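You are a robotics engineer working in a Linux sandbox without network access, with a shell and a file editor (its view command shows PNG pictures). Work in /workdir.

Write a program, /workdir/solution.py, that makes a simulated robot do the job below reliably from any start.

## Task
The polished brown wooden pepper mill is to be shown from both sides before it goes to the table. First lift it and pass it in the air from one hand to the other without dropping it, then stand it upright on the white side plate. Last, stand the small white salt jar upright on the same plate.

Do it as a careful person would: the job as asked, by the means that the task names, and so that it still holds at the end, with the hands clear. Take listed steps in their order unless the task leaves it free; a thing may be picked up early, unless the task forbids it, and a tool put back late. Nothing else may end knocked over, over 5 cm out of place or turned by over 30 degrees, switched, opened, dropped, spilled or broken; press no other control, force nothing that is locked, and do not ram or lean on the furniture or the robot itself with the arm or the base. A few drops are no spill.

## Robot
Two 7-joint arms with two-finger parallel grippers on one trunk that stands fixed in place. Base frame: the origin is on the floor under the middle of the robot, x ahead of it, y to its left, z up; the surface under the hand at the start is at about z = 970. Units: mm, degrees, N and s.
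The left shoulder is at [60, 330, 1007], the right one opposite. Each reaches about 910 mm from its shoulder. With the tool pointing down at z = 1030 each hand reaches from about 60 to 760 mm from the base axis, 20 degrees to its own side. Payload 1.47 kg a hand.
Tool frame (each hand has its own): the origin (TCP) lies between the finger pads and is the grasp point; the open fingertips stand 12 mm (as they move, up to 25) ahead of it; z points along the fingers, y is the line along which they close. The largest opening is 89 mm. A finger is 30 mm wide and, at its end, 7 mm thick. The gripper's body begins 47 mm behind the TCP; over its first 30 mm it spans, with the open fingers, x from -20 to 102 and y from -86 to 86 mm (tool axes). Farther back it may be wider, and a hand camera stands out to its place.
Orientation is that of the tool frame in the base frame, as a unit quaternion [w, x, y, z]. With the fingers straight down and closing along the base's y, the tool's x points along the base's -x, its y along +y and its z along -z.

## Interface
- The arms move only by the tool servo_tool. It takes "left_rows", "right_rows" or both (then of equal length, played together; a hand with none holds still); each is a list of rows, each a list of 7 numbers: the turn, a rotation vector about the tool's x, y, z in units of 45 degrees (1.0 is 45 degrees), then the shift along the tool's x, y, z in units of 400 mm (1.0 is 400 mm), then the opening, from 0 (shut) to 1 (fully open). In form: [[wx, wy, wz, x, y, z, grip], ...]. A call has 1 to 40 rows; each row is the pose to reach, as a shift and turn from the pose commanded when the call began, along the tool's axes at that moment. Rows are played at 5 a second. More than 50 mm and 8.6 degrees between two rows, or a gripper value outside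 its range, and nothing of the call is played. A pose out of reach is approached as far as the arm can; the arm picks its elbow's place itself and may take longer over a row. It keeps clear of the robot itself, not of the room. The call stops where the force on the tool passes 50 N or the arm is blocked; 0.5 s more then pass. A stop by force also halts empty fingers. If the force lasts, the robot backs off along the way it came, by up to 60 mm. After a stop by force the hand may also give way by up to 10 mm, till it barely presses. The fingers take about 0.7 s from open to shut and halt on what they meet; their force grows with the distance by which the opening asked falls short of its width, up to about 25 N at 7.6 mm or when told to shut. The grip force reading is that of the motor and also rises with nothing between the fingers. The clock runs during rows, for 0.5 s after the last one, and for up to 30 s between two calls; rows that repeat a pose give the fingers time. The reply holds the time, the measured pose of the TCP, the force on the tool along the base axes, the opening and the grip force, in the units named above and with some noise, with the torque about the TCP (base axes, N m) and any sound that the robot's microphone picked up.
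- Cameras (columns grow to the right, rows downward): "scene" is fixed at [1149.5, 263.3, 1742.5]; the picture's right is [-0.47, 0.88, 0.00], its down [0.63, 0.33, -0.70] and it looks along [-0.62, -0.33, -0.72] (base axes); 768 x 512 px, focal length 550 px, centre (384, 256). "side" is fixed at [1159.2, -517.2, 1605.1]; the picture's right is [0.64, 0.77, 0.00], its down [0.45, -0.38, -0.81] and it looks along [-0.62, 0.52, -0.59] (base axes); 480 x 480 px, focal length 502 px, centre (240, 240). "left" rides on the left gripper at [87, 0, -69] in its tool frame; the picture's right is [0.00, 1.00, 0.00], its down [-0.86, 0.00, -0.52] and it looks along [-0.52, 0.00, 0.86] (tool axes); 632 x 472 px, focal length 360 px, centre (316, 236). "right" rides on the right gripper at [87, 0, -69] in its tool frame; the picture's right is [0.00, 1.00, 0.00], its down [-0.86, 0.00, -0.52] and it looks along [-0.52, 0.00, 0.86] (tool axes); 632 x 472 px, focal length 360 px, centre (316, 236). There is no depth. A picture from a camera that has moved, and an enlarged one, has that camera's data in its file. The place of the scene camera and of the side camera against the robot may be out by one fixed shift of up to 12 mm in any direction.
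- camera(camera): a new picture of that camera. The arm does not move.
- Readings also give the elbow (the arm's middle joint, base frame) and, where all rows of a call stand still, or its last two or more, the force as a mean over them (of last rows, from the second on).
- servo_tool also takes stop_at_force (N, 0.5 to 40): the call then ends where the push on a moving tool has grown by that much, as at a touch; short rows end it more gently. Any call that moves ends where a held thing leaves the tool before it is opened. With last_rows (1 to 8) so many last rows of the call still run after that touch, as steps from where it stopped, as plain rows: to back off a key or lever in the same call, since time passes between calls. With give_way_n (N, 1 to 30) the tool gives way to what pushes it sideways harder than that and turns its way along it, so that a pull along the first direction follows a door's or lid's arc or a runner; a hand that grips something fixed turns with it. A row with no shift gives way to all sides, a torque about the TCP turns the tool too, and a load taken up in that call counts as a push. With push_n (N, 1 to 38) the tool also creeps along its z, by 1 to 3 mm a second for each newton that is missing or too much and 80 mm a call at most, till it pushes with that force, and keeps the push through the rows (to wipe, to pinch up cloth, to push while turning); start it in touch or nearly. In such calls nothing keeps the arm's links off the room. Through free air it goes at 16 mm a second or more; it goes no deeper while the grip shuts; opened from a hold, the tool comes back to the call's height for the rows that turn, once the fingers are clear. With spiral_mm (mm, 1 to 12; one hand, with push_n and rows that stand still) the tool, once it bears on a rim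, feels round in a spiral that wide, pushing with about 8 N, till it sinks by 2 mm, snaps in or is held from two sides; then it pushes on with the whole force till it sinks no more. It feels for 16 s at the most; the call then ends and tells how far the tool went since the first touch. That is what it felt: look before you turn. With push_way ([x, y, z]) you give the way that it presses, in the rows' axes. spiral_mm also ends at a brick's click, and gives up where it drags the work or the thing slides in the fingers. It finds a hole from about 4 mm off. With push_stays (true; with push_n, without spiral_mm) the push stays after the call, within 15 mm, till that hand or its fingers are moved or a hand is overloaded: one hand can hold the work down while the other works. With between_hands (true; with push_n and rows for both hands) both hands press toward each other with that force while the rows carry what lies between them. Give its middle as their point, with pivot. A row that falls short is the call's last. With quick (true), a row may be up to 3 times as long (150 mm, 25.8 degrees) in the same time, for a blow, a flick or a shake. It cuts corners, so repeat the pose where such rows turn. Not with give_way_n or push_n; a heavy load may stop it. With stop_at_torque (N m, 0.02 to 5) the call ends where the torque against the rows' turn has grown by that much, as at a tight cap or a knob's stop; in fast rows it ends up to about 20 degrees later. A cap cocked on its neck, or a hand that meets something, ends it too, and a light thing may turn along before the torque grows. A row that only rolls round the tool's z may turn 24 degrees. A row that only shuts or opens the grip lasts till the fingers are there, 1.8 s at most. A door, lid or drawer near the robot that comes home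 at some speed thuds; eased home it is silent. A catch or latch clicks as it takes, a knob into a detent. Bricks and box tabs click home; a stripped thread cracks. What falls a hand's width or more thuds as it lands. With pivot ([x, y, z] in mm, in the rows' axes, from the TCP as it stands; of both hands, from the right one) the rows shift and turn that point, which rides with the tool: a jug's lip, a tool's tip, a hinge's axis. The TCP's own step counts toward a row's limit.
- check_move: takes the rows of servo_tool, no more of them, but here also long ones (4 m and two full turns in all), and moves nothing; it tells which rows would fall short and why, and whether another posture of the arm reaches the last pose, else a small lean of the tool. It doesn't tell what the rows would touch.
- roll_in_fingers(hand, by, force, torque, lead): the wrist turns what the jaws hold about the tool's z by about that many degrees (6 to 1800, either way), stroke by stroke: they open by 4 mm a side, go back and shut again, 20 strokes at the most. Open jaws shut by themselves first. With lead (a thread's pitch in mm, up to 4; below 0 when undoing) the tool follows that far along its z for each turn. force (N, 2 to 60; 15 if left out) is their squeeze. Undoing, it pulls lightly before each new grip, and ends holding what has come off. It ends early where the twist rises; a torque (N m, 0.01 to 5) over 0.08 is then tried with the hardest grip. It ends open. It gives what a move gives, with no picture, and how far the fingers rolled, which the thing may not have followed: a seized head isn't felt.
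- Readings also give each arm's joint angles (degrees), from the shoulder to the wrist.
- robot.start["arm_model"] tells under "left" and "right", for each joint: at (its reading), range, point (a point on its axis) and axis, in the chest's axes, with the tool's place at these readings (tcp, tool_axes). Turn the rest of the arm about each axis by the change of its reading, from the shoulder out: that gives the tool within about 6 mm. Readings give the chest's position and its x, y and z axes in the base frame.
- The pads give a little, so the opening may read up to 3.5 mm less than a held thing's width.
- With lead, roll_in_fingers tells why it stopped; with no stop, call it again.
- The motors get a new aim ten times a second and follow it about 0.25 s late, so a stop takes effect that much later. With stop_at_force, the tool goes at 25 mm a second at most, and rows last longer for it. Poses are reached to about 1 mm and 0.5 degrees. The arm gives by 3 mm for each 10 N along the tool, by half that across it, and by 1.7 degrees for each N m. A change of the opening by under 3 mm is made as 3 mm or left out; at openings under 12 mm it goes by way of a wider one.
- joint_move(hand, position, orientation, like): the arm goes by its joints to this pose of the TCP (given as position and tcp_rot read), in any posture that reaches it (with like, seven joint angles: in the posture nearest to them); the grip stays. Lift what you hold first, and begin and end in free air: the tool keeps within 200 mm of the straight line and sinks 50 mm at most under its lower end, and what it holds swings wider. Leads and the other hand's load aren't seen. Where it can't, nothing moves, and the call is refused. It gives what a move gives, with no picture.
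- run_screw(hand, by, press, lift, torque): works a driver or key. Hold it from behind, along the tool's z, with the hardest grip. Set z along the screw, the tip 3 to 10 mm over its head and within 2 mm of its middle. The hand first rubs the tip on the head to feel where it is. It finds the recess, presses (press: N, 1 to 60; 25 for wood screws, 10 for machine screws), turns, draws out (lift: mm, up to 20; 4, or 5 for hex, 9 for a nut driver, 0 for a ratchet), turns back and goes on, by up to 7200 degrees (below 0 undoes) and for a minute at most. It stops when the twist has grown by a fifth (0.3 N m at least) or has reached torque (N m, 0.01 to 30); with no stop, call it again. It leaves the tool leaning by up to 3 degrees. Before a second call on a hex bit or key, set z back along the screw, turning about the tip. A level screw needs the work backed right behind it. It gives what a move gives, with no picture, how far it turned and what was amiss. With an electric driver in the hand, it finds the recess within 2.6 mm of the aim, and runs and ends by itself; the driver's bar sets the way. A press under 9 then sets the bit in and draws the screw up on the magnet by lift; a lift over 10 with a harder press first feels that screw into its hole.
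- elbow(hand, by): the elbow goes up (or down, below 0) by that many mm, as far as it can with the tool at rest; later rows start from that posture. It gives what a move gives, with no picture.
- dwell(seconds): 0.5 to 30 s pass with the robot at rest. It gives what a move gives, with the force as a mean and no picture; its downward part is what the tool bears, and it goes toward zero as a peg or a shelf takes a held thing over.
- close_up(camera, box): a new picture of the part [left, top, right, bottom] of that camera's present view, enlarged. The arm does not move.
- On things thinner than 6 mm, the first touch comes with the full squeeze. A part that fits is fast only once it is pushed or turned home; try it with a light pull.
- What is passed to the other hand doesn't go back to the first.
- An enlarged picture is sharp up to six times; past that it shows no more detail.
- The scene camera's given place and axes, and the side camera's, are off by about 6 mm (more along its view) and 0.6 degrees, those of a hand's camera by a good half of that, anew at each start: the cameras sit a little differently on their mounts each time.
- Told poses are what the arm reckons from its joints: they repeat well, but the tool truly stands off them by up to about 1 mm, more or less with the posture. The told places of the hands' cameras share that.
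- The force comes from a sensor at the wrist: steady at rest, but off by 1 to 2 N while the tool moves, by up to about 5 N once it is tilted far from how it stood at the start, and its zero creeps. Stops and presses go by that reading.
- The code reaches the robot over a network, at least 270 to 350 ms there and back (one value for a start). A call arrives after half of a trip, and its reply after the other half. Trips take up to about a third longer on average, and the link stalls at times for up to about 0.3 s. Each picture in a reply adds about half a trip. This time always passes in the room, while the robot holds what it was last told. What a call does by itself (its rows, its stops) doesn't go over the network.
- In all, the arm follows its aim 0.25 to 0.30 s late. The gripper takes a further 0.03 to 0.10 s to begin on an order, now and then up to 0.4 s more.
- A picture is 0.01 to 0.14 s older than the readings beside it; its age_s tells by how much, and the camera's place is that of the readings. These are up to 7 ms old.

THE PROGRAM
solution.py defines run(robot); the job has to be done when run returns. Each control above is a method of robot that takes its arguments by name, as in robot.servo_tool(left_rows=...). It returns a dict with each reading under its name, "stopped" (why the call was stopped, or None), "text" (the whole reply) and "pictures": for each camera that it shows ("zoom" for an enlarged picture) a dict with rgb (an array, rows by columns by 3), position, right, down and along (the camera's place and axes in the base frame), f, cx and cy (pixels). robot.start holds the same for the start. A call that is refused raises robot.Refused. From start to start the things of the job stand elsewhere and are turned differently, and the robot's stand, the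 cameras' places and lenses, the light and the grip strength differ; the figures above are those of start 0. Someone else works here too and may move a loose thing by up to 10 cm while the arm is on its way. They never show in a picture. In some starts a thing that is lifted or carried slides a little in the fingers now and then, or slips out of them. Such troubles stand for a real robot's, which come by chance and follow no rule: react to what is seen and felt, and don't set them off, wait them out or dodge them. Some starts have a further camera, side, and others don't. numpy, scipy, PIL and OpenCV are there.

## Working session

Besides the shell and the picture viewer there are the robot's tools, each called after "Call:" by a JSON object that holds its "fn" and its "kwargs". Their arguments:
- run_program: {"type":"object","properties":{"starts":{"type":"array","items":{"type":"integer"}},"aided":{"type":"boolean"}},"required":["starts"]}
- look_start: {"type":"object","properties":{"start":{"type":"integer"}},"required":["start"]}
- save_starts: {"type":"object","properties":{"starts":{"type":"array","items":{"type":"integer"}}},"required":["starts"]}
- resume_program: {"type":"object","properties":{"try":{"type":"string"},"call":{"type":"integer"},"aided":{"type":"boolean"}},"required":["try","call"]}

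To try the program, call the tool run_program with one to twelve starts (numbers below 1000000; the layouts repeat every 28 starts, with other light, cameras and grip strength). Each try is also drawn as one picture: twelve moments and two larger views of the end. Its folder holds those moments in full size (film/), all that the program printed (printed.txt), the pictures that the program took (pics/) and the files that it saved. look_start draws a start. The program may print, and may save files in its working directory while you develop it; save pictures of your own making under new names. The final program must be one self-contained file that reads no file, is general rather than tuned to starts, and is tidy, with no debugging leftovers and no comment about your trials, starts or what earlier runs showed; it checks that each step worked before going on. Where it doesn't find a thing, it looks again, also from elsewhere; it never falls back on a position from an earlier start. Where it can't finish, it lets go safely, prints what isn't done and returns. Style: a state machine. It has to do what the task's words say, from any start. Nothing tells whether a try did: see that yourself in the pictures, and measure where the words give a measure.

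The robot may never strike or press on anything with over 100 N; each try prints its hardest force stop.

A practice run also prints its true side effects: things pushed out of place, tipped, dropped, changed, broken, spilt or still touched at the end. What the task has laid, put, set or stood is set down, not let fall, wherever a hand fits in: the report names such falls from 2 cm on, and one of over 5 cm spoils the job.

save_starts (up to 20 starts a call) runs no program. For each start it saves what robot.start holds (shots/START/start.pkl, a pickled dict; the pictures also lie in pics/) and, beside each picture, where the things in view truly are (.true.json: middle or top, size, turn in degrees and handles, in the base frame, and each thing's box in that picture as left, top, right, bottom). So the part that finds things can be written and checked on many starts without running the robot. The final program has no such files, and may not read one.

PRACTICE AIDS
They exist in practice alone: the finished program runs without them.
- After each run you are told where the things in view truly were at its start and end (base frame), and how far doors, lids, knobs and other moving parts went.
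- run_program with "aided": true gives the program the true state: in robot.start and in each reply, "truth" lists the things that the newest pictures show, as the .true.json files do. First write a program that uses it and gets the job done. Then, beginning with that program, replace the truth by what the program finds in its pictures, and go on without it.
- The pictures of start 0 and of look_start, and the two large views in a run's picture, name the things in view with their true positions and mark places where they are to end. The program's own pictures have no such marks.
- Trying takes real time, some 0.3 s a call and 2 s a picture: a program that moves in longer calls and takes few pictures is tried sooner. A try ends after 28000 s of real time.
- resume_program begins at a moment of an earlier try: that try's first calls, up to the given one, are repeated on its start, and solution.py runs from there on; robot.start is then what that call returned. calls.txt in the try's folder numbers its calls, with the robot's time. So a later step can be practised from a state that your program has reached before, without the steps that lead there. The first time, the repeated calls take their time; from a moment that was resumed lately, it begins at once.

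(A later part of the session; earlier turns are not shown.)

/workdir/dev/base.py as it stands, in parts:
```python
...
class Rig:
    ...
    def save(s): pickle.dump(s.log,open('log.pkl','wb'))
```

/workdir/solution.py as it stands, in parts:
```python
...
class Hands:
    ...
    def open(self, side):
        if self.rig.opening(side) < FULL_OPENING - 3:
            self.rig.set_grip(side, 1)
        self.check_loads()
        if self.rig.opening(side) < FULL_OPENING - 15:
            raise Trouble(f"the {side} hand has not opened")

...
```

Call:
{"fn": "run_program", "kwargs": {"starts": [112,113,114,115,116,117,118,119,120,121,122,123], "aided": false}}

```text
start 112: the program ran to its end; ended at 168 s after 98 calls; force stops 0; side effects: none; picture: runs/018_start112/film.png
truly, at the start (base frame, mm): pepper mill middle [440.0, 9.0, 1060.0], turned -51.0 degrees; side plate middle [838.0, -118.0, 980.0], turned 134.0 degrees; salt jar middle [703.0, 170.0, 1013.0], turned 52.0 degrees
truly, at the end (base frame, mm): pepper mill middle [868.0, -101.0, 1066.0], turned -115.0 degrees; side plate middle [838.0, -118.0, 980.0], turned 134.0 degrees; salt jar middle [803.0, -118.0, 1019.0], turned 32.0 degrees
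Done: the pepper mill was passed, and it stands on the plate with the salt jar.

start 113: the program ran to its end; ended at 155 s after 98 calls; force stops 0; side effects: none; picture: runs/018_start113/film.png
truly, at the start (base frame, mm): pepper mill middle [255.0, -74.0, 1060.0], turned 133.0 degrees; side plate middle [534.0, 80.0, 980.0], turned 126.0 degrees; salt jar middle [368.0, -115.0, 1013.0], turned -124.0 degrees; lid middle [368.0, -115.0, 1051.0], turned -124.0 degrees; lid middle [554.0, -323.0, 1064.0], turned -45.0 degrees; spice jar middle [554.0, -323.0, 1020.0], turned -45.0 degrees
truly, at the end (base frame, mm): pepper mill middle [541.0, 118.0, 1066.0], turned 175.0 degrees; side plate middle [534.0, 80.0, 980.0], turned 126.0 degrees; salt jar middle [516.0, 51.0, 1019.0], turned -150.0 degrees; lid middle [554.0, -323.0, 1064.0], turned -45.0 degrees; spice jar middle [554.0, -323.0, 1020.0], turned -45.0 degrees
truly, parts that move: island drawer slides from 0 (shut) to 410 (open) mm: 0 at the start, 0 to 0 on the way, 0 at the end
Done: the pepper mill was passed, and it stands on the plate with the salt jar.

start 114: the program ran to its end; ended at 156 s after 98 calls; force stops 0; side effects: none; picture: runs/018_start114/film.png
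truly, at the start (base frame, mm): pepper mill middle [506.0, -314.0, 1060.0], turned -108.0 degrees; side plate middle [645.0, 78.0, 980.0], turned 139.0 degrees; salt jar middle [437.0, -27.0, 1013.0], turned 7.0 degrees; lid middle [437.0, -27.0, 1051.0], turned 7.0 degrees
truly, at the end (base frame, mm): pepper mill middle [676.0, 98.0, 1066.0], turned -41.0 degrees; side plate middle [645.0, 78.0, 980.0], turned 139.0 degrees; salt jar middle [610.0, 57.0, 1019.0], turned -41.0 degrees
Done: the pepper mill was passed, and it stands on the plate with the salt jar.

start 115: the program ran to its end; ended at 162 s after 98 calls; force stops 0; side effects: none; picture: runs/018_start115/film.png
truly, at the start (base frame, mm): pepper mill middle [377.0, 171.0, 1060.0], turned 67.0 degrees; side plate middle [803.0, 41.0, 980.0], turned 4.0 degrees; salt jar middle [404.0, 4.0, 1013.0], turned -148.0 degrees; lid middle [404.0, 4.0, 1051.0], turned -148.0 degrees; lid middle [658.0, -148.0, 1064.0], turned -45.0 degrees; spice jar middle [658.0, -148.0, 1020.0], turned -45.0 degrees
truly, at the end (base frame, mm): pepper mill middle [836.0, 18.0, 1066.0], turned 122.0 degrees; side plate middle [803.0, 41.0, 980.0], turned 4.0 degrees; salt jar middle [770.0, 54.0, 1019.0], turned -97.0 degrees
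truly, parts that move: island drawer slides from 0 (shut) to 410 (open) mm: 0 at the start, 0 to 0 on the way, 0 at the end
Done: the pepper mill was passed, and it stands on the plate with the salt jar.

start 116: the program ran to its end; ended at 166 s after 98 calls; force stops 0; side effects: none; picture: runs/018_start116/film.png
truly, at the start (base frame, mm): pepper mill middle [283.0, 68.0, 1060.0], turned 169.0 degrees; side plate middle [632.0, 66.0, 980.0], turned 59.0 degrees; salt jar middle [473.0, 272.0, 1013.0], turned -164.0 degrees; lid middle [506.0, -110.0, 1064.0], turned -45.0 degrees; spice jar middle [506.0, -110.0, 1020.0], turned -45.0 degrees; lid middle [473.0, 272.0, 1051.0], turned -164.0 degrees
truly, at the end (base frame, mm): pepper mill middle [666.0, 49.0, 1066.0], turned -156.0 degrees; side plate middle [632.0, 66.0, 980.0], turned 59.0 degrees; salt jar middle [600.0, 86.0, 1019.0], turned -135.0 degrees; lid middle [506.0, -110.0, 1064.0], turned -45.0 degrees; spice jar middle [506.0, -110.0, 1020.0], turned -45.0 degrees
truly, parts that move: island drawer slides from 0 (shut) to 410 (open) mm: 0 at the start, 0 to 0 on the way, 0 at the end
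Done: the pepper mill was passed, and it stands on the plate with the salt jar.

start 117: the program ran to its end; ended at 159 s after 98 calls; force stops 0; side effects: none; picture: runs/018_start117/film.png
truly, at the start (base frame, mm): pepper mill middle [341.0, -89.0, 1060.0], turned 47.0 degrees; side plate middle [620.0, 204.0, 980.0], turned 101.0 degrees; salt jar middle [379.0, 14.0, 1013.0], turned 127.0 degrees; lid middle [379.0, 14.0, 1051.0], turned 127.0 degrees; lid middle [556.0, -89.0, 1064.0], turned -45.0 degrees; spice jar middle [556.0, -89.0, 1020.0], turned -45.0 degrees
truly, at the end (base frame, mm): pepper mill middle [637.0, 172.0, 1066.0], turned 112.0 degrees; side plate middle [620.0, 204.0, 980.0], turned 101.0 degrees; salt jar middle [602.0, 237.0, 1019.0], turned 162.0 degrees; lid middle [602.0, 237.0, 1058.0], turned 162.0 degrees; lid middle [556.0, -89.0, 1064.0], turned -45.0 degrees
Done: the pepper mill was passed, and it stands on the plate with the salt jar.

start 118: the program ran to its end; ended at 163 s after 98 calls; force stops 0; side effects: none; picture: runs/018_start118/film.png
truly, at the start (base frame, mm): pepper mill middle [455.0, -146.0, 1060.0], turned -122.0 degrees; side plate middle [728.0, 210.0, 980.0], turned -45.0 degrees; salt jar middle [474.0, 240.0, 1013.0], turned 60.0 degrees; lid middle [474.0, 240.0, 1051.0], turned 60.0 degrees; lid middle [559.0, -92.0, 1064.0], turned -45.0 degrees; spice jar middle [559.0, -92.0, 1020.0], turned -45.0 degrees
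truly, at the end (base frame, mm): pepper mill middle [746.0, 181.0, 1066.0], turned -55.0 degrees; side plate middle [728.0, 210.0, 980.0], turned -45.0 degrees; salt jar middle [697.0, 234.0, 1019.0], turned 79.0 degrees; lid middle [559.0, -92.0, 1064.0], turned -45.0 degrees
truly, parts that move: island drawer slides from 0 (shut) to 410 (open) mm: 0 at the start, 0 to 0 on the way, 0 at the end
Done: the pepper mill was passed, and it stands on the plate with the salt jar.

start 119: the program ran to its end; ended at 177 s after 98 calls; force stops 0; side effects: none; picture: runs/018_start119/film.png
truly, at the start (base frame, mm): pepper mill middle [433.0, -243.0, 1060.0], turned 119.0 degrees; side plate middle [845.0, -98.0, 980.0], turned 81.0 degrees; salt jar middle [580.0, 175.0, 1013.0], turned -41.0 degrees; lid middle [580.0, 175.0, 1051.0], turned -41.0 degrees; lid middle [670.0, -274.0, 1064.0], turned -45.0 degrees; spice jar middle [670.0, -274.0, 1020.0], turned -45.0 degrees
truly, at the end (base frame, mm): pepper mill middle [879.0, -96.0, 1066.0], turned 27.0 degrees; side plate middle [845.0, -98.0, 980.0], turned 81.0 degrees; salt jar middle [806.0, -94.0, 1019.0], turned -82.0 degrees
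Done: the pepper mill was passed, and it stands on the plate with the salt jar.

start 120: the program ran to its end; ended at 162 s after 98 calls; force stops 0; side effects: none; picture: runs/018_start120/film.png
truly, at the start (base frame, mm): pepper mill middle [429.0, 58.0, 1060.0], turned 15.0 degrees; side plate middle [750.0, -28.0, 980.0], turned 150.0 degrees; salt jar middle [356.0, -184.0, 1013.0], turned 116.0 degrees; lid middle [356.0, -184.0, 1051.0], turned 116.0 degrees; lid middle [641.0, -245.0, 1064.0], turned -45.0 degrees; spice jar middle [641.0, -245.0, 1020.0], turned -45.0 degrees
truly, at the end (base frame, mm): pepper mill middle [784.0, -43.0, 1066.0], turned 76.0 degrees; side plate middle [750.0, -28.0, 980.0], turned 150.0 degrees; salt jar middle [722.0, -5.0, 1019.0], turned 166.0 degrees; lid middle [641.0, -245.0, 1064.0], turned -45.0 degrees
truly, parts that move: island drawer slides from 0 (shut) to 410 (open) mm: 0 at the start, 0 to 0 on the way, 0 at the end
Done: the pepper mill was passed, and it stands on the plate with the salt jar.

start 121: the program ran to its end; ended at 161 s after 98 calls; force stops 0; side effects: none; picture: runs/018_start121/film.png
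truly, at the start (base frame, mm): pepper mill middle [458.0, -218.0, 1060.0], turned -17.0 degrees; side plate middle [617.0, -22.0, 980.0], turned -69.0 degrees; salt jar middle [314.0, -89.0, 1013.0], turned -146.0 degrees; lid middle [314.0, -89.0, 1051.0], turned -146.0 degrees; lid middle [567.0, -239.0, 1064.0], turned -45.0 degrees; spice jar middle [567.0, -239.0, 1020.0], turned -45.0 degrees
truly, at the end (base frame, mm): pepper mill middle [647.0, -6.0, 1066.0], turned 27.0 degrees; side plate middle [617.0, -22.0, 980.0], turned -69.0 degrees; salt jar middle [582.0, -36.0, 1019.0], turned 124.0 degrees; lid middle [567.0, -239.0, 1064.0], turned -45.0 degrees; spice jar middle [567.0, -239.0, 1020.0], turned -45.0 degrees
Done: the pepper mill was passed, and it stands on the plate with the salt jar.

start 122: the program ran to its end; ended at 166 s after 98 calls; force stops 0; side effects: none; picture: runs/018_start122/film.png
truly, at the start (base frame, mm): pepper mill middle [436.0, 81.0, 1060.0], turned 164.0 degrees; side plate middle [653.0, 45.0, 980.0], turned 23.0 degrees; salt jar middle [506.0, -238.0, 1013.0], turned -1.0 degrees; lid middle [506.0, -238.0, 1051.0], turned -1.0 degrees; lid middle [650.0, -254.0, 1064.0], turned -45.0 degrees; spice jar middle [650.0, -254.0, 1020.0], turned -45.0 degrees
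truly, at the end (base frame, mm): pepper mill middle [684.0, 25.0, 1066.0], turned -135.0 degrees; side plate middle [653.0, 45.0, 980.0], turned 23.0 degrees; salt jar middle [618.0, 62.0, 1019.0], turned 41.0 degrees; lid middle [650.0, -254.0, 1064.0], turned -45.0 degrees
Done: the pepper mill was passed, and it stands on the plate with the salt jar.

start 123: the program ran to its end; ended at 155 s after 98 calls; force stops 0; side effects: none; picture: runs/018_start123/film.png
truly, at the start (base frame, mm): pepper mill middle [257.0, -8.0, 1060.0], turned -16.0 degrees; side plate middle [691.0, 148.0, 980.0], turned -48.0 degrees; salt jar middle [398.0, 113.0, 1013.0], turned -160.0 degrees; lid middle [398.0, 113.0, 1051.0], turned -160.0 degrees; lid middle [667.0, -139.0, 1064.0], turned -45.0 degrees; spice jar middle [667.0, -139.0, 1020.0], turned -45.0 degrees
truly, at the end (base frame, mm): pepper mill middle [710.0, 115.0, 1066.0], turned -56.0 degrees; side plate middle [691.0, 148.0, 980.0], turned -48.0 degrees; salt jar middle [660.0, 166.0, 1019.0], turned -112.0 degrees
truly, parts that move: island drawer slides from 0 (shut) to 410 (open) mm: 0 at the start, 0 to 0 on the way, 0 at the end
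Done: the pepper mill was passed, and it stands on the plate with the salt jar.
```

View /workdir/runs/018_start119/film.png

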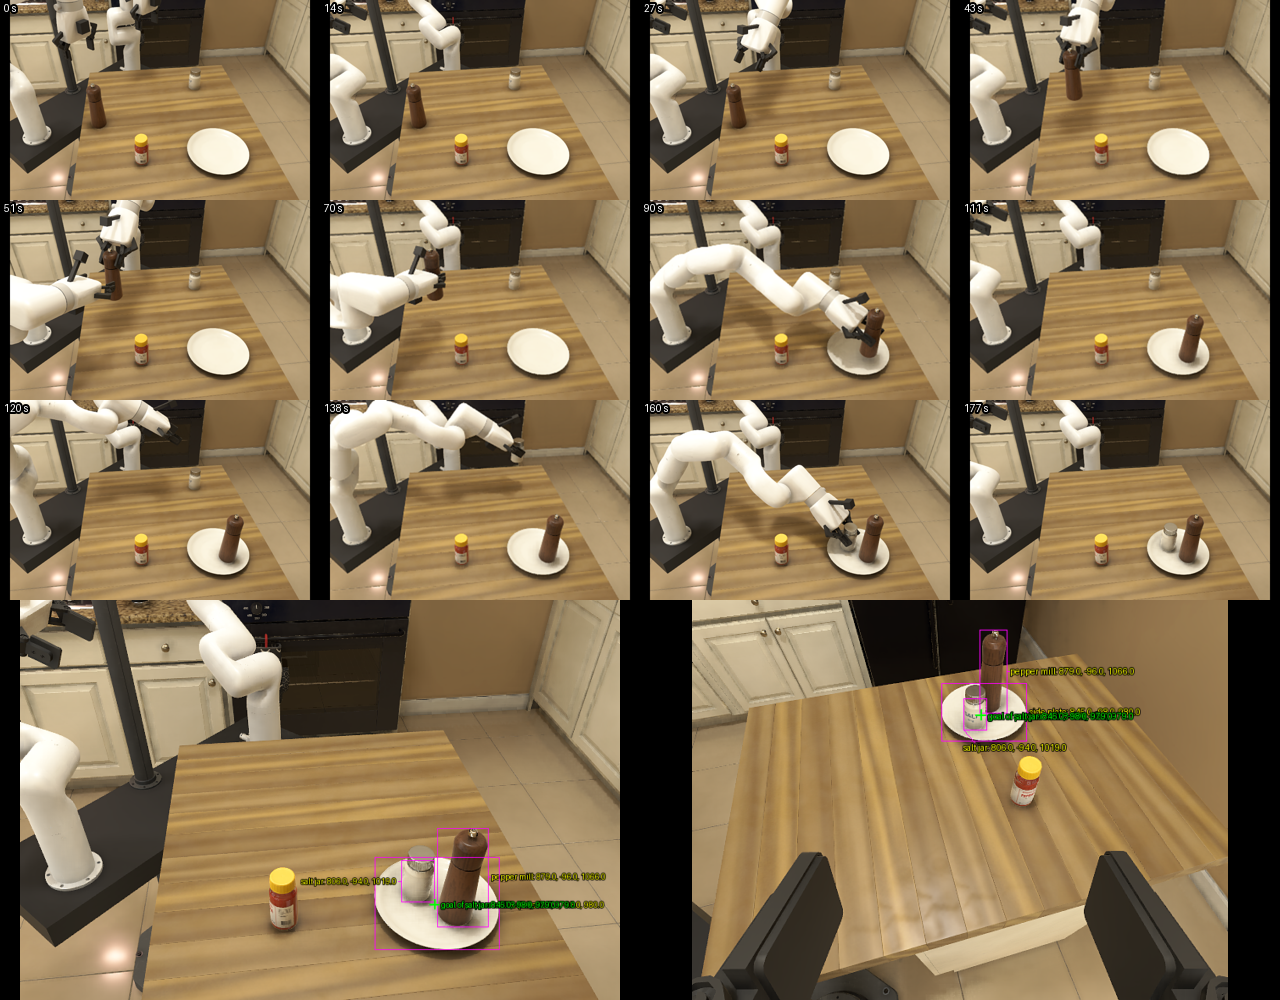

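Call:
{"fn": "run_program", "kwargs": {"starts": [124,125,126,127,128,129,130,131,132,133,134,135], "aided": false}}

```text
start 124: the program ran to its end; ended at 164 s after 98 calls; force stops 0; side effects: none; picture: runs/019_start124/film.png
truly, at the start (base frame, mm): pepper mill middle [527.0, -149.0, 1060.0], turned -143.0 degrees; side plate middle [635.0, 304.0, 980.0], turned 56.0 degrees; salt jar middle [649.0, -130.0, 1013.0], turned 23.0 degrees; lid middle [649.0, -130.0, 1051.0], turned 23.0 degrees
truly, at the end (base frame, mm): pepper mill middle [657.0, 267.0, 1066.0], turned 174.0 degrees; side plate middle [635.0, 304.0, 980.0], turned 56.0 degrees; salt jar middle [605.0, 317.0, 1019.0], turned 43.0 degrees; lid middle [605.0, 317.0, 1058.0], turned 43.0 degrees
Done: the pepper mill was passed, and it stands on the plate with the salt jar.

start 125: the program ran to its end; ended at 166 s after 98 calls; force stops 0; side effects: none; picture: runs/019_start125/film.png
truly, at the start (base frame, mm): pepper mill middle [371.0, -62.0, 1060.0], turned 35.0 degrees; side plate middle [618.0, 113.0, 980.0], turned 117.0 degrees; salt jar middle [339.0, 72.0, 1013.0], turned -49.0 degrees; lid middle [339.0, 72.0, 1051.0], turned -49.0 degrees; lid middle [535.0, -271.0, 1064.0], turned -45.0 degrees; spice jar middle [535.0, -271.0, 1020.0], turned -45.0 degrees
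truly, at the end (base frame, mm): pepper mill middle [613.0, 77.0, 1066.0], turned 3.0 degrees; side plate middle [618.0, 113.0, 980.0], turned 117.0 degrees; salt jar middle [601.0, 148.0, 1019.0], turned -10.0 degrees; lid middle [535.0, -271.0, 1064.0], turned -45.0 degrees; spice jar middle [535.0, -271.0, 1020.0], turned -45.0 degrees; lid middle [601.0, 148.0, 1058.0], turned -10.0 degrees
truly, parts that move: island drawer slides from 0 (shut) to 410 (open) mm: 0 at the start, 0 to 0 on the way, 0 at the end
Done: the pepper mill was passed, and it stands on the plate with the salt jar.

start 126: the program ran to its end; ended at 169 s after 98 calls; force stops 0; side effects: none; picture: runs/019_start126/film.png
truly, at the start (base frame, mm): pepper mill middle [299.0, -63.0, 1060.0], turned 171.0 degrees; side plate middle [714.0, 40.0, 980.0], turned 42.0 degrees; salt jar middle [522.0, 281.0, 1013.0], turned 61.0 degrees; lid middle [504.0, -108.0, 1064.0], turned -45.0 degrees; spice jar middle [504.0, -108.0, 1020.0], turned -45.0 degrees; lid middle [522.0, 281.0, 1051.0], turned 61.0 degrees
truly, at the end (base frame, mm): pepper mill middle [710.0, 76.0, 1066.0], turned -139.0 degrees; side plate middle [714.0, 40.0, 980.0], turned 42.0 degrees; salt jar middle [697.0, 6.0, 1019.0], turned 65.0 degrees; lid middle [504.0, -108.0, 1064.0], turned -45.0 degrees; spice jar middle [504.0, -108.0, 1020.0], turned -45.0 degrees
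Done: the pepper mill was passed, and it stands on the plate with the salt jar.

start 127: the program ran to its end; ended at 161 s after 98 calls; force stops 0; side effects: none; picture: runs/019_start127/film.png
truly, at the start (base frame, mm): pepper mill middle [385.0, -167.0, 1060.0], turned -33.0 degrees; side plate middle [512.0, 89.0, 980.0], turned -42.0 degrees; salt jar middle [510.0, 336.0, 1013.0], turned -6.0 degrees; lid middle [560.0, -93.0, 1064.0], turned -45.0 degrees; spice jar middle [560.0, -93.0, 1020.0], turned -45.0 degrees; lid middle [510.0, 336.0, 1051.0], turned -6.0 degrees
truly, at the end (base frame, mm): pepper mill middle [530.0, 123.0, 1066.0], turned -53.0 degrees; side plate middle [512.0, 89.0, 980.0], turned -42.0 degrees; salt jar middle [478.0, 73.0, 1019.0], turned 67.0 degrees; lid middle [478.0, 73.0, 1058.0], turned 67.0 degrees; lid middle [560.0, -93.0, 1064.0], turned -45.0 degrees
truly, parts that move: island drawer slides from 0 (shut) to 410 (open) mm: 0 at the start, 0 to 0 on the way, 0 at the end
Done: the pepper mill was passed, and it stands on the plate with the salt jar.

start 128: the program ran to its end; ended at 193 s after 99 calls; force stops 0; side effects: none; picture: runs/019_start128/film.png
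truly, at the start (base frame, mm): pepper mill middle [489.0, 214.0, 1060.0], turned 132.0 degrees; side plate middle [595.0, 101.0, 980.0], turned -137.0 degrees; salt jar middle [315.0, 72.0, 1013.0], turned -55.0 degrees; lid middle [315.0, 72.0, 1051.0], turned -55.0 degrees; lid middle [702.0, -104.0, 1064.0], turned -45.0 degrees; spice jar middle [702.0, -104.0, 1020.0], turned -45.0 degrees
truly, at the end (base frame, mm): pepper mill middle [592.0, 70.0, 1066.0], turned 33.0 degrees; side plate middle [595.0, 101.0, 980.0], turned -137.0 degrees; salt jar middle [600.0, 148.0, 1019.0], turned -45.0 degrees; lid middle [600.0, 148.0, 1058.0], turned -45.0 degrees
Done: the pepper mill was passed, and it stands on the plate with the salt jar.

start 129: the program ran to its end; ended at 165 s after 98 calls; force stops 0; side effects: none; picture: runs/019_start129/film.png
truly, at the start (base frame, mm): pepper mill middle [490.0, 127.0, 1060.0], turned 46.0 degrees; side plate middle [771.0, 66.0, 980.0], turned 34.0 degrees; salt jar middle [361.0, -184.0, 1013.0], turned -8.0 degrees; lid middle [361.0, -184.0, 1051.0], turned -8.0 degrees; lid middle [591.0, -195.0, 1064.0], turned -45.0 degrees; spice jar middle [591.0, -195.0, 1020.0], turned -45.0 degrees
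truly, at the end (base frame, mm): pepper mill middle [801.0, 44.0, 1066.0], turned 99.0 degrees; side plate middle [771.0, 66.0, 980.0], turned 34.0 degrees; salt jar middle [735.0, 81.0, 1019.0], turned 47.0 degrees; lid middle [591.0, -195.0, 1064.0], turned -45.0 degrees
truly, parts that move: island drawer slides from 0 (shut) to 410 (open) mm: 0 at the start, 0 to 0 on the way, 0 at the end
Done: the pepper mill was passed, and it stands on the plate with the salt jar.

start 130: the program ran to its end; ended at 158 s after 98 calls; force stops 0; side effects: none; picture: runs/019_start130/film.png
truly, at the start (base frame, mm): pepper mill middle [545.0, 69.0, 1060.0], turned 90.0 degrees; side plate middle [785.0, -154.0, 980.0], turned -96.0 degrees; salt jar middle [540.0, 242.0, 1013.0], turned -145.0 degrees; lid middle [540.0, 242.0, 1051.0], turned -145.0 degrees; lid middle [595.0, -170.0, 1064.0], turned -90.0 degrees; spice jar middle [595.0, -170.0, 1020.0], turned -90.0 degrees
truly, at the end (base frame, mm): pepper mill middle [793.0, -115.0, 1066.0], turned 14.0 degrees; side plate middle [785.0, -154.0, 980.0], turned -96.0 degrees; salt jar middle [755.0, -177.0, 1019.0], turned -153.0 degrees; lid middle [595.0, -170.0, 1064.0], turned -90.0 degrees
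Done: the pepper mill was passed, and it stands on the plate with the salt jar.

start 131: the program ran to its end; ended at 165 s after 98 calls; force stops 0; side effects: none; picture: runs/019_start131/film.png
truly, at the start (base frame, mm): pepper mill middle [383.0, -155.0, 1060.0], turned -135.0 degrees; side plate middle [726.0, 116.0, 980.0], turned 26.0 degrees; salt jar middle [470.0, -40.0, 1013.0], turned 60.0 degrees; lid middle [504.0, -107.0, 1064.0], turned -45.0 degrees; lid middle [470.0, -40.0, 1051.0], turned 60.0 degrees; spice jar middle [504.0, -107.0, 1020.0], turned -45.0 degrees
truly, at the end (base frame, mm): pepper mill middle [739.0, 81.0, 1066.0], turned -63.0 degrees; side plate middle [726.0, 116.0, 980.0], turned 26.0 degrees; salt jar middle [701.0, 144.0, 1019.0], turned 72.0 degrees; lid middle [504.0, -107.0, 1064.0], turned -45.0 degrees; spice jar middle [504.0, -107.0, 1020.0], turned -45.0 degrees
truly, parts that move: island drawer slides from 0 (shut) to 410 (open) mm: 0 at the start, 0 to 0 on the way, 0 at the end
Done: the pepper mill was passed, and it stands on the plate with the salt jar.

start 132: the program ran to its end; ended at 162 s after 98 calls; force stops 0; side effects: none; picture: runs/019_start132/film.png
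truly, at the start (base frame, mm): pepper mill middle [463.0, 114.0, 1060.0], turned 147.0 degrees; side plate middle [723.0, -8.0, 980.0], turned -137.0 degrees; salt jar middle [622.0, 160.0, 1013.0], turned 38.0 degrees; lid middle [615.0, -219.0, 1064.0], turned -45.0 degrees; spice jar middle [615.0, -219.0, 1020.0], turned -45.0 degrees; lid middle [622.0, 160.0, 1051.0], turned 38.0 degrees
truly, at the end (base frame, mm): pepper mill middle [753.0, 11.0, 1066.0], turned 67.0 degrees; side plate middle [723.0, -8.0, 980.0], turned -137.0 degrees; salt jar middle [693.0, -26.0, 1019.0], turned 22.0 degrees; lid middle [615.0, -219.0, 1064.0], turned -45.0 degrees
Done: the pepper mill was passed, and it stands on the plate with the salt jar.

start 133: the program ran to its end; ended at 169 s after 98 calls; force stops 0; side effects: none; picture: runs/019_start133/film.png
truly, at the start (base frame, mm): pepper mill middle [611.0, 92.0, 1060.0], turned -50.0 degrees; side plate middle [742.0, -38.0, 980.0], turned 133.0 degrees; salt jar middle [377.0, 178.0, 1013.0], turned 97.0 degrees; lid middle [377.0, 178.0, 1051.0], turned 97.0 degrees; lid middle [570.0, -103.0, 1064.0], turned -45.0 degrees; spice jar middle [570.0, -103.0, 1020.0], turned -45.0 degrees
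truly, at the end (base frame, mm): pepper mill middle [773.0, -57.0, 1066.0], turned 34.0 degrees; side plate middle [742.0, -38.0, 980.0], turned 133.0 degrees; salt jar middle [709.0, -21.0, 1019.0], turned 155.0 degrees; lid middle [570.0, -103.0, 1064.0], turned -45.0 degrees
Done: the pepper mill was passed, and it stands on the plate with the salt jar.

start 134: the program ran to its end; ended at 160 s after 98 calls; force stops 0; side effects: none; picture: runs/019_start134/film.png
truly, at the start (base frame, mm): pepper mill middle [548.0, 186.0, 1060.0], turned 137.0 degrees; side plate middle [831.0, -46.0, 980.0], turned -54.0 degrees; salt jar middle [556.0, -6.0, 1013.0], turned 139.0 degrees; lid middle [556.0, -6.0, 1051.0], turned 139.0 degrees; lid middle [672.0, -134.0, 1064.0], turned -45.0 degrees; spice jar middle [672.0, -134.0, 1020.0], turned -45.0 degrees
truly, at the end (base frame, mm): pepper mill middle [851.0, -78.0, 1066.0], turned 36.0 degrees; side plate middle [831.0, -46.0, 980.0], turned -54.0 degrees; salt jar middle [798.0, -26.0, 1019.0], turned 162.0 degrees
Done: the pepper mill was passed, and it stands on the plate with the salt jar.

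start 135: the program ran to its end; ended at 157 s after 98 calls; force stops 0; side effects: none; picture: runs/019_start135/film.png
truly, at the start (base frame, mm): pepper mill middle [359.0, -125.0, 1060.0], turned 132.0 degrees; side plate middle [701.0, -1.0, 980.0], turned -120.0 degrees; salt jar middle [464.0, -83.0, 1013.0], turned 95.0 degrees; lid middle [464.0, -83.0, 1051.0], turned 95.0 degrees; lid middle [561.0, -95.0, 1064.0], turned -45.0 degrees; spice jar middle [561.0, -95.0, 1020.0], turned -45.0 degrees
truly, at the end (base frame, mm): pepper mill middle [737.0, -17.0, 1066.0], turned -155.0 degrees; side plate middle [701.0, -1.0, 980.0], turned -120.0 degrees; salt jar middle [671.0, 18.0, 1019.0], turned 129.0 degrees; lid middle [561.0, -95.0, 1064.0], turned -45.0 degrees
Done: the pepper mill was passed, and it stands on the plate with the salt jar.
```

```bash
cd /workdir && md5sum solution.py && ls runs | tail -14
```

```text
d4c464f7a21a7fd1ea779745a2ee1e3c  solution.py
018_start122
018_start123
019_start124
019_start125
019_start126
019_start127
019_start128
019_start129
019_start130
019_start131
019_start132
019_start133
019_start134
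019_start135
```

View /workdir/runs/019_start128/film.png

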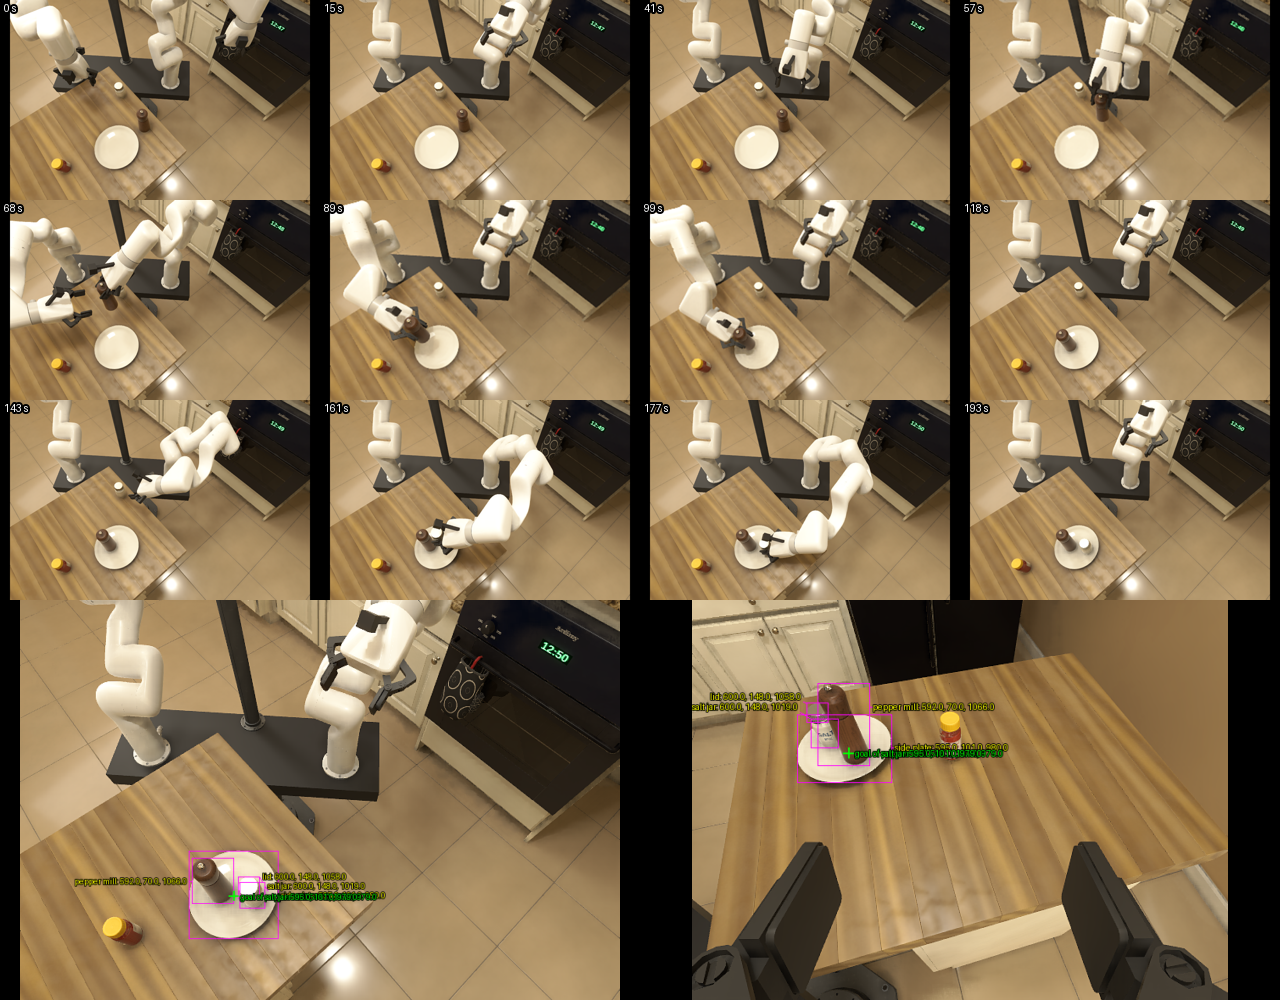

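Call:
{"fn": "run_program", "kwargs": {"starts": [136,137,138,139,7771,23456,88888,150001,333337,456789,654321,987654], "aided": false}}

```text
start 136: the program ran to its end; ended at 161 s after 98 calls; force stops 0; side effects: none; picture: runs/020_start136/film.png
truly, at the start (base frame, mm): pepper mill middle [511.0, 5.0, 1060.0], turned -104.0 degrees; side plate middle [710.0, 146.0, 980.0], turned 130.0 degrees; salt jar middle [525.0, 200.0, 1013.0], turned -52.0 degrees; lid middle [525.0, 200.0, 1051.0], turned -52.0 degrees
truly, at the end (base frame, mm): pepper mill middle [738.0, 163.0, 1066.0], turned -167.0 degrees; side plate middle [710.0, 146.0, 980.0], turned 130.0 degrees; salt jar middle [679.0, 128.0, 1019.0], turned -64.0 degrees
Done: the pepper mill was passed, and it stands on the plate with the salt jar.

start 137: the program ran to its end; ended at 162 s after 98 calls; force stops 0; side effects: none; picture: runs/020_start137/film.png
truly, at the start (base frame, mm): pepper mill middle [372.0, -123.0, 1060.0], turned 84.0 degrees; side plate middle [602.0, 132.0, 980.0], turned -59.0 degrees; salt jar middle [337.0, -34.0, 1013.0], turned -102.0 degrees; lid middle [337.0, -34.0, 1051.0], turned -102.0 degrees; lid middle [523.0, -126.0, 1064.0], turned -45.0 degrees; spice jar middle [523.0, -126.0, 1020.0], turned -45.0 degrees
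truly, at the end (base frame, mm): pepper mill middle [618.0, 102.0, 1066.0], turned 149.0 degrees; side plate middle [602.0, 132.0, 980.0], turned -59.0 degrees; salt jar middle [586.0, 164.0, 1019.0], turned -67.0 degrees; lid middle [523.0, -126.0, 1064.0], turned -45.0 degrees; lid middle [586.0, 164.0, 1058.0], turned -67.0 degrees; spice jar middle [523.0, -126.0, 1020.0], turned -45.0 degrees
Done: the pepper mill was passed, and it stands on the plate with the salt jar.

start 138: the program ran to its end; ended at 165 s after 98 calls; force stops 0; side effects: none; picture: runs/020_start138/film.png
truly, at the start (base frame, mm): pepper mill middle [586.0, 2.0, 1060.0], turned 126.0 degrees; side plate middle [467.0, 191.0, 980.0], turned -29.0 degrees; salt jar middle [583.0, -97.0, 1013.0], turned 128.0 degrees; lid middle [583.0, -97.0, 1051.0], turned 128.0 degrees; lid middle [731.0, -4.0, 1064.0], turned 45.0 degrees; spice jar middle [731.0, -4.0, 1020.0], turned 45.0 degrees
truly, at the end (base frame, mm): pepper mill middle [465.0, 155.0, 1066.0], turned 104.0 degrees; side plate middle [467.0, 191.0, 980.0], turned -29.0 degrees; salt jar middle [466.0, 226.0, 1019.0], turned 33.0 degrees; lid middle [466.0, 226.0, 1058.0], turned 33.0 degrees
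Done: the pepper mill was passed, and it stands on the plate with the salt jar.

start 139: the program ran to its end; ended at 162 s after 98 calls; force stops 0; side effects: none; picture: runs/020_start139/film.png
truly, at the start (base frame, mm): pepper mill middle [325.0, -64.0, 1060.0], turned -127.0 degrees; side plate middle [709.0, 125.0, 980.0], turned 153.0 degrees; salt jar middle [501.0, 237.0, 1013.0], turned 9.0 degrees; lid middle [526.0, -130.0, 1064.0], turned -45.0 degrees; spice jar middle [526.0, -130.0, 1020.0], turned -45.0 degrees; lid middle [501.0, 237.0, 1051.0], turned 9.0 degrees
truly, at the end (base frame, mm): pepper mill middle [746.0, 147.0, 1066.0], turned -97.0 degrees; side plate middle [709.0, 125.0, 980.0], turned 153.0 degrees; salt jar middle [678.0, 108.0, 1019.0], turned -39.0 degrees; lid middle [526.0, -130.0, 1064.0], turned -45.0 degrees; spice jar middle [526.0, -130.0, 1020.0], turned -45.0 degrees
Done: the pepper mill was passed, and it stands on the plate with the salt jar.

start 7771: the program ran to its end; ended at 163 s after 98 calls; force stops 0; side effects: none; picture: runs/020_start7771/film.png
truly, at the start (base frame, mm): pepper mill middle [385.0, -167.0, 1060.0], turned -33.0 degrees; side plate middle [512.0, 89.0, 980.0], turned -42.0 degrees; salt jar middle [510.0, 336.0, 1013.0], turned -6.0 degrees; lid middle [560.0, -93.0, 1064.0], turned -45.0 degrees; spice jar middle [560.0, -93.0, 1020.0], turned -45.0 degrees; lid middle [510.0, 336.0, 1051.0], turned -6.0 degrees
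truly, at the end (base frame, mm): pepper mill middle [531.0, 122.0, 1066.0], turned -53.0 degrees; side plate middle [512.0, 89.0, 980.0], turned -42.0 degrees; salt jar middle [492.0, 58.0, 1019.0], turned -19.0 degrees; lid middle [492.0, 58.0, 1058.0], turned -19.0 degrees; lid middle [560.0, -93.0, 1064.0], turned -45.0 degrees
Done: the pepper mill was passed, and it stands on the plate with the salt jar.

start 23456: the program ran to its end; ended at 172 s after 98 calls; force stops 0; side effects: none; picture: runs/020_start23456/film.png
truly, at the start (base frame, mm): pepper mill middle [463.0, 114.0, 1060.0], turned 147.0 degrees; side plate middle [723.0, -8.0, 980.0], turned -137.0 degrees; salt jar middle [622.0, 160.0, 1013.0], turned 38.0 degrees; lid middle [615.0, -219.0, 1064.0], turned -45.0 degrees; spice jar middle [615.0, -219.0, 1020.0], turned -45.0 degrees; lid middle [622.0, 160.0, 1051.0], turned 38.0 degrees
truly, at the end (base frame, mm): pepper mill middle [754.0, 9.0, 1066.0], turned 52.0 degrees; side plate middle [723.0, -8.0, 980.0], turned -137.0 degrees; salt jar middle [691.0, -26.0, 1019.0], turned 22.0 degrees; lid middle [615.0, -219.0, 1064.0], turned -45.0 degrees
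Done: the pepper mill was passed, and it stands on the plate with the salt jar.

start 88888: the program ran to its end; ended at 160 s after 98 calls; force stops 0; side effects: none; picture: runs/020_start88888/film.png
truly, at the start (base frame, mm): pepper mill middle [489.0, 214.0, 1060.0], turned 132.0 degrees; side plate middle [595.0, 101.0, 980.0], turned -137.0 degrees; salt jar middle [315.0, 72.0, 1013.0], turned -55.0 degrees; lid middle [315.0, 72.0, 1051.0], turned -55.0 degrees; lid middle [702.0, -104.0, 1064.0], turned -45.0 degrees
truly, at the end (base frame, mm): pepper mill middle [593.0, 62.0, 1066.0], turned 48.0 degrees; side plate middle [595.0, 101.0, 980.0], turned -137.0 degrees; salt jar middle [573.0, 125.0, 1019.0], turned -17.0 degrees; lid middle [573.0, 125.0, 1058.0], turned -17.0 degrees
Done: the pepper mill was passed, and it stands on the plate with the salt jar.

start 150001: the program ran to its end; ended at 163 s after 98 calls; force stops 0; side effects: none; picture: runs/020_start150001/film.png
truly, at the start (base frame, mm): pepper mill middle [341.0, -89.0, 1060.0], turned 47.0 degrees; side plate middle [620.0, 204.0, 980.0], turned 101.0 degrees; salt jar middle [379.0, 14.0, 1013.0], turned 127.0 degrees; lid middle [379.0, 14.0, 1051.0], turned 127.0 degrees; lid middle [556.0, -89.0, 1064.0], turned -45.0 degrees; spice jar middle [556.0, -89.0, 1020.0], turned -45.0 degrees
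truly, at the end (base frame, mm): pepper mill middle [639.0, 177.0, 1066.0], turned 111.0 degrees; side plate middle [620.0, 204.0, 980.0], turned 101.0 degrees; salt jar middle [591.0, 230.0, 1019.0], turned 176.0 degrees; lid middle [591.0, 230.0, 1058.0], turned 176.0 degrees; lid middle [556.0, -89.0, 1064.0], turned -45.0 degrees
truly, parts that move: island drawer slides from 0 (shut) to 410 (open) mm: 0 at the start, 0 to 0 on the way, 0 at the end
Done: the pepper mill was passed, and it stands on the plate with the salt jar.

start 333337: the program ran to its end; ended at 153 s after 98 calls; force stops 0; side effects: none; picture: runs/020_start333337/film.png
truly, at the start (base frame, mm): pepper mill middle [372.0, -123.0, 1060.0], turned 84.0 degrees; side plate middle [602.0, 132.0, 980.0], turned -59.0 degrees; salt jar middle [337.0, -34.0, 1013.0], turned -102.0 degrees; lid middle [337.0, -34.0, 1051.0], turned -102.0 degrees; lid middle [523.0, -127.0, 1064.0], turned -45.0 degrees; spice jar middle [523.0, -127.0, 1020.0], turned -45.0 degrees
truly, at the end (base frame, mm): pepper mill middle [615.0, 99.0, 1066.0], turned 148.0 degrees; side plate middle [602.0, 132.0, 980.0], turned -59.0 degrees; salt jar middle [582.0, 162.0, 1019.0], turned -68.0 degrees; lid middle [523.0, -127.0, 1064.0], turned -45.0 degrees; lid middle [582.0, 162.0, 1058.0], turned -68.0 degrees; spice jar middle [523.0, -127.0, 1020.0], turned -45.0 degrees
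Done: the pepper mill was passed, and it stands on the plate with the salt jar.

start 456789: the program ran to its end; ended at 161 s after 98 calls; force stops 0; side effects: none; picture: runs/020_start456789/film.png
truly, at the start (base frame, mm): pepper mill middle [372.0, -123.0, 1060.0], turned 84.0 degrees; side plate middle [602.0, 132.0, 980.0], turned -59.0 degrees; salt jar middle [337.0, -34.0, 1013.0], turned -102.0 degrees; lid middle [337.0, -34.0, 1051.0], turned -102.0 degrees; lid middle [523.0, -127.0, 1064.0], turned -45.0 degrees; spice jar middle [523.0, -127.0, 1020.0], turned -45.0 degrees
truly, at the end (base frame, mm): pepper mill middle [621.0, 100.0, 1066.0], turned 148.0 degrees; side plate middle [602.0, 132.0, 980.0], turned -59.0 degrees; salt jar middle [587.0, 159.0, 1019.0], turned -69.0 degrees; lid middle [523.0, -127.0, 1064.0], turned -45.0 degrees; lid middle [587.0, 159.0, 1058.0], turned -69.0 degrees; spice jar middle [523.0, -127.0, 1020.0], turned -45.0 degrees
truly, parts that move: island drawer slides from 0 (shut) to 410 (open) mm: 0 at the start, 0 to 0 on the way, 0 at the end
Done: the pepper mill was passed, and it stands on the plate with the salt jar.

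start 654321: the program ran to its end; ended at 164 s after 98 calls; force stops 0; side effects: none; picture: runs/020_start654321/film.png
truly, at the start (base frame, mm): pepper mill middle [490.0, 127.0, 1060.0], turned 46.0 degrees; side plate middle [771.0, 66.0, 980.0], turned 34.0 degrees; salt jar middle [361.0, -184.0, 1013.0], turned -8.0 degrees; lid middle [361.0, -184.0, 1051.0], turned -8.0 degrees; lid middle [591.0, -195.0, 1064.0], turned -45.0 degrees; spice jar middle [591.0, -195.0, 1020.0], turned -45.0 degrees
truly, at the end (base frame, mm): pepper mill middle [800.0, 46.0, 1066.0], turned 99.0 degrees; side plate middle [771.0, 66.0, 980.0], turned 34.0 degrees; salt jar middle [736.0, 81.0, 1019.0], turned 46.0 degrees; lid middle [591.0, -195.0, 1064.0], turned -45.0 degrees
Done: the pepper mill was passed, and it stands on the plate with the salt jar.

start 987654: the program ran to its end; ended at 160 s after 98 calls; force stops 0; side effects: none; picture: runs/020_start987654/film.png
truly, at the start (base frame, mm): pepper mill middle [436.0, 81.0, 1060.0], turned 164.0 degrees; side plate middle [653.0, 45.0, 980.0], turned 23.0 degrees; salt jar middle [506.0, -238.0, 1013.0], turned -1.0 degrees; lid middle [506.0, -238.0, 1051.0], turned -1.0 degrees; lid middle [650.0, -254.0, 1064.0], turned -45.0 degrees
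truly, at the end (base frame, mm): pepper mill middle [673.0, 13.0, 1066.0], turned 164.0 degrees; side plate middle [653.0, 45.0, 980.0], turned 23.0 degrees; salt jar middle [638.0, 79.0, 1019.0], turned 14.0 degrees; lid middle [650.0, -254.0, 1064.0], turned -45.0 degrees
Done: the pepper mill was passed, and it stands on the plate with the salt jar.
```

```bash
cd /workdir && ls runs/020_start136 runs/020_start136/film && python - <<'E'
from PIL import Image, ImageDraw
import glob,os
starts=[136,137,138,139,7771,23456,88888,150001,333337,456789,654321,987654]
for part in (0,1):
    W,H=320,200
    sheet=Image.new('RGB',(W*4,H*6))
    for r,s in enumerate(starts[part*6:part*6+6]):
        f=Image.open(f'runs/020_start{s}/film.png').convert('RGB')
        for c,k in enumerate((3,4,5,11)):
            t=f.crop(((k%4)*W,(k//4)*H,(k%4+1)*W,(k//4+1)*H))
            ImageDraw.Draw(t).text((240,185),str(s),fill=(0,255,255))
            sheet.paste(t,(c*W,r*H))
    sheet.save(f'/tmp/final_sheet{part}.png')
E
sed -n 28,62p runs/020_start136/calls.txt | cut -c1-130; md5sum solution.py; cp solution.py backup/solution_final.py
```

```text
runs/020_start136:
calls.txt
film
film.png
pics
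printed.txt
solution.py

runs/020_start136/film:
00_0s.png
01_13s.png
02_24s.png
03_40s.png
04_47s.png
05_64s.png
06_85s.png
07_100s.png
08_108s.png
09_126s.png
10_144s.png
11_161s.png
28 41.0 s camera
29 41.5 s camera
30 46.6 s servo_tool
31 47.0 s camera
32 47.5 s camera
33 48.0 s camera
34 48.5 s camera
35 52.8 s servo_tool
36 54.6 s servo_tool
37 56.0 s dwell
38 57.8 s servo_tool
39 60.3 s servo_tool
40 63.6 s servo_tool
41 69.3 s servo_tool
42 69.7 s camera
43 70.2 s camera
44 70.7 s camera
45 71.2 s camera
46 74.3 s servo_tool
47 80.0 s servo_tool
48 85.2 s servo_tool
49 85.6 s camera
50 86.1 s camera
51 86.6 s camera
52 87.1 s camera
53 90.7 s servo_tool
54 93.1 s servo_tool
55 95.6 s servo_tool
56 100.1 s servo_tool
57 100.5 s camera
58 101.0 s camera
59 101.5 s camera
60 102.0 s camera
61 107.7 s servo_tool
62 108.0 s camera
d4c464f7a21a7fd1ea779745a2ee1e3c  solution.py
```

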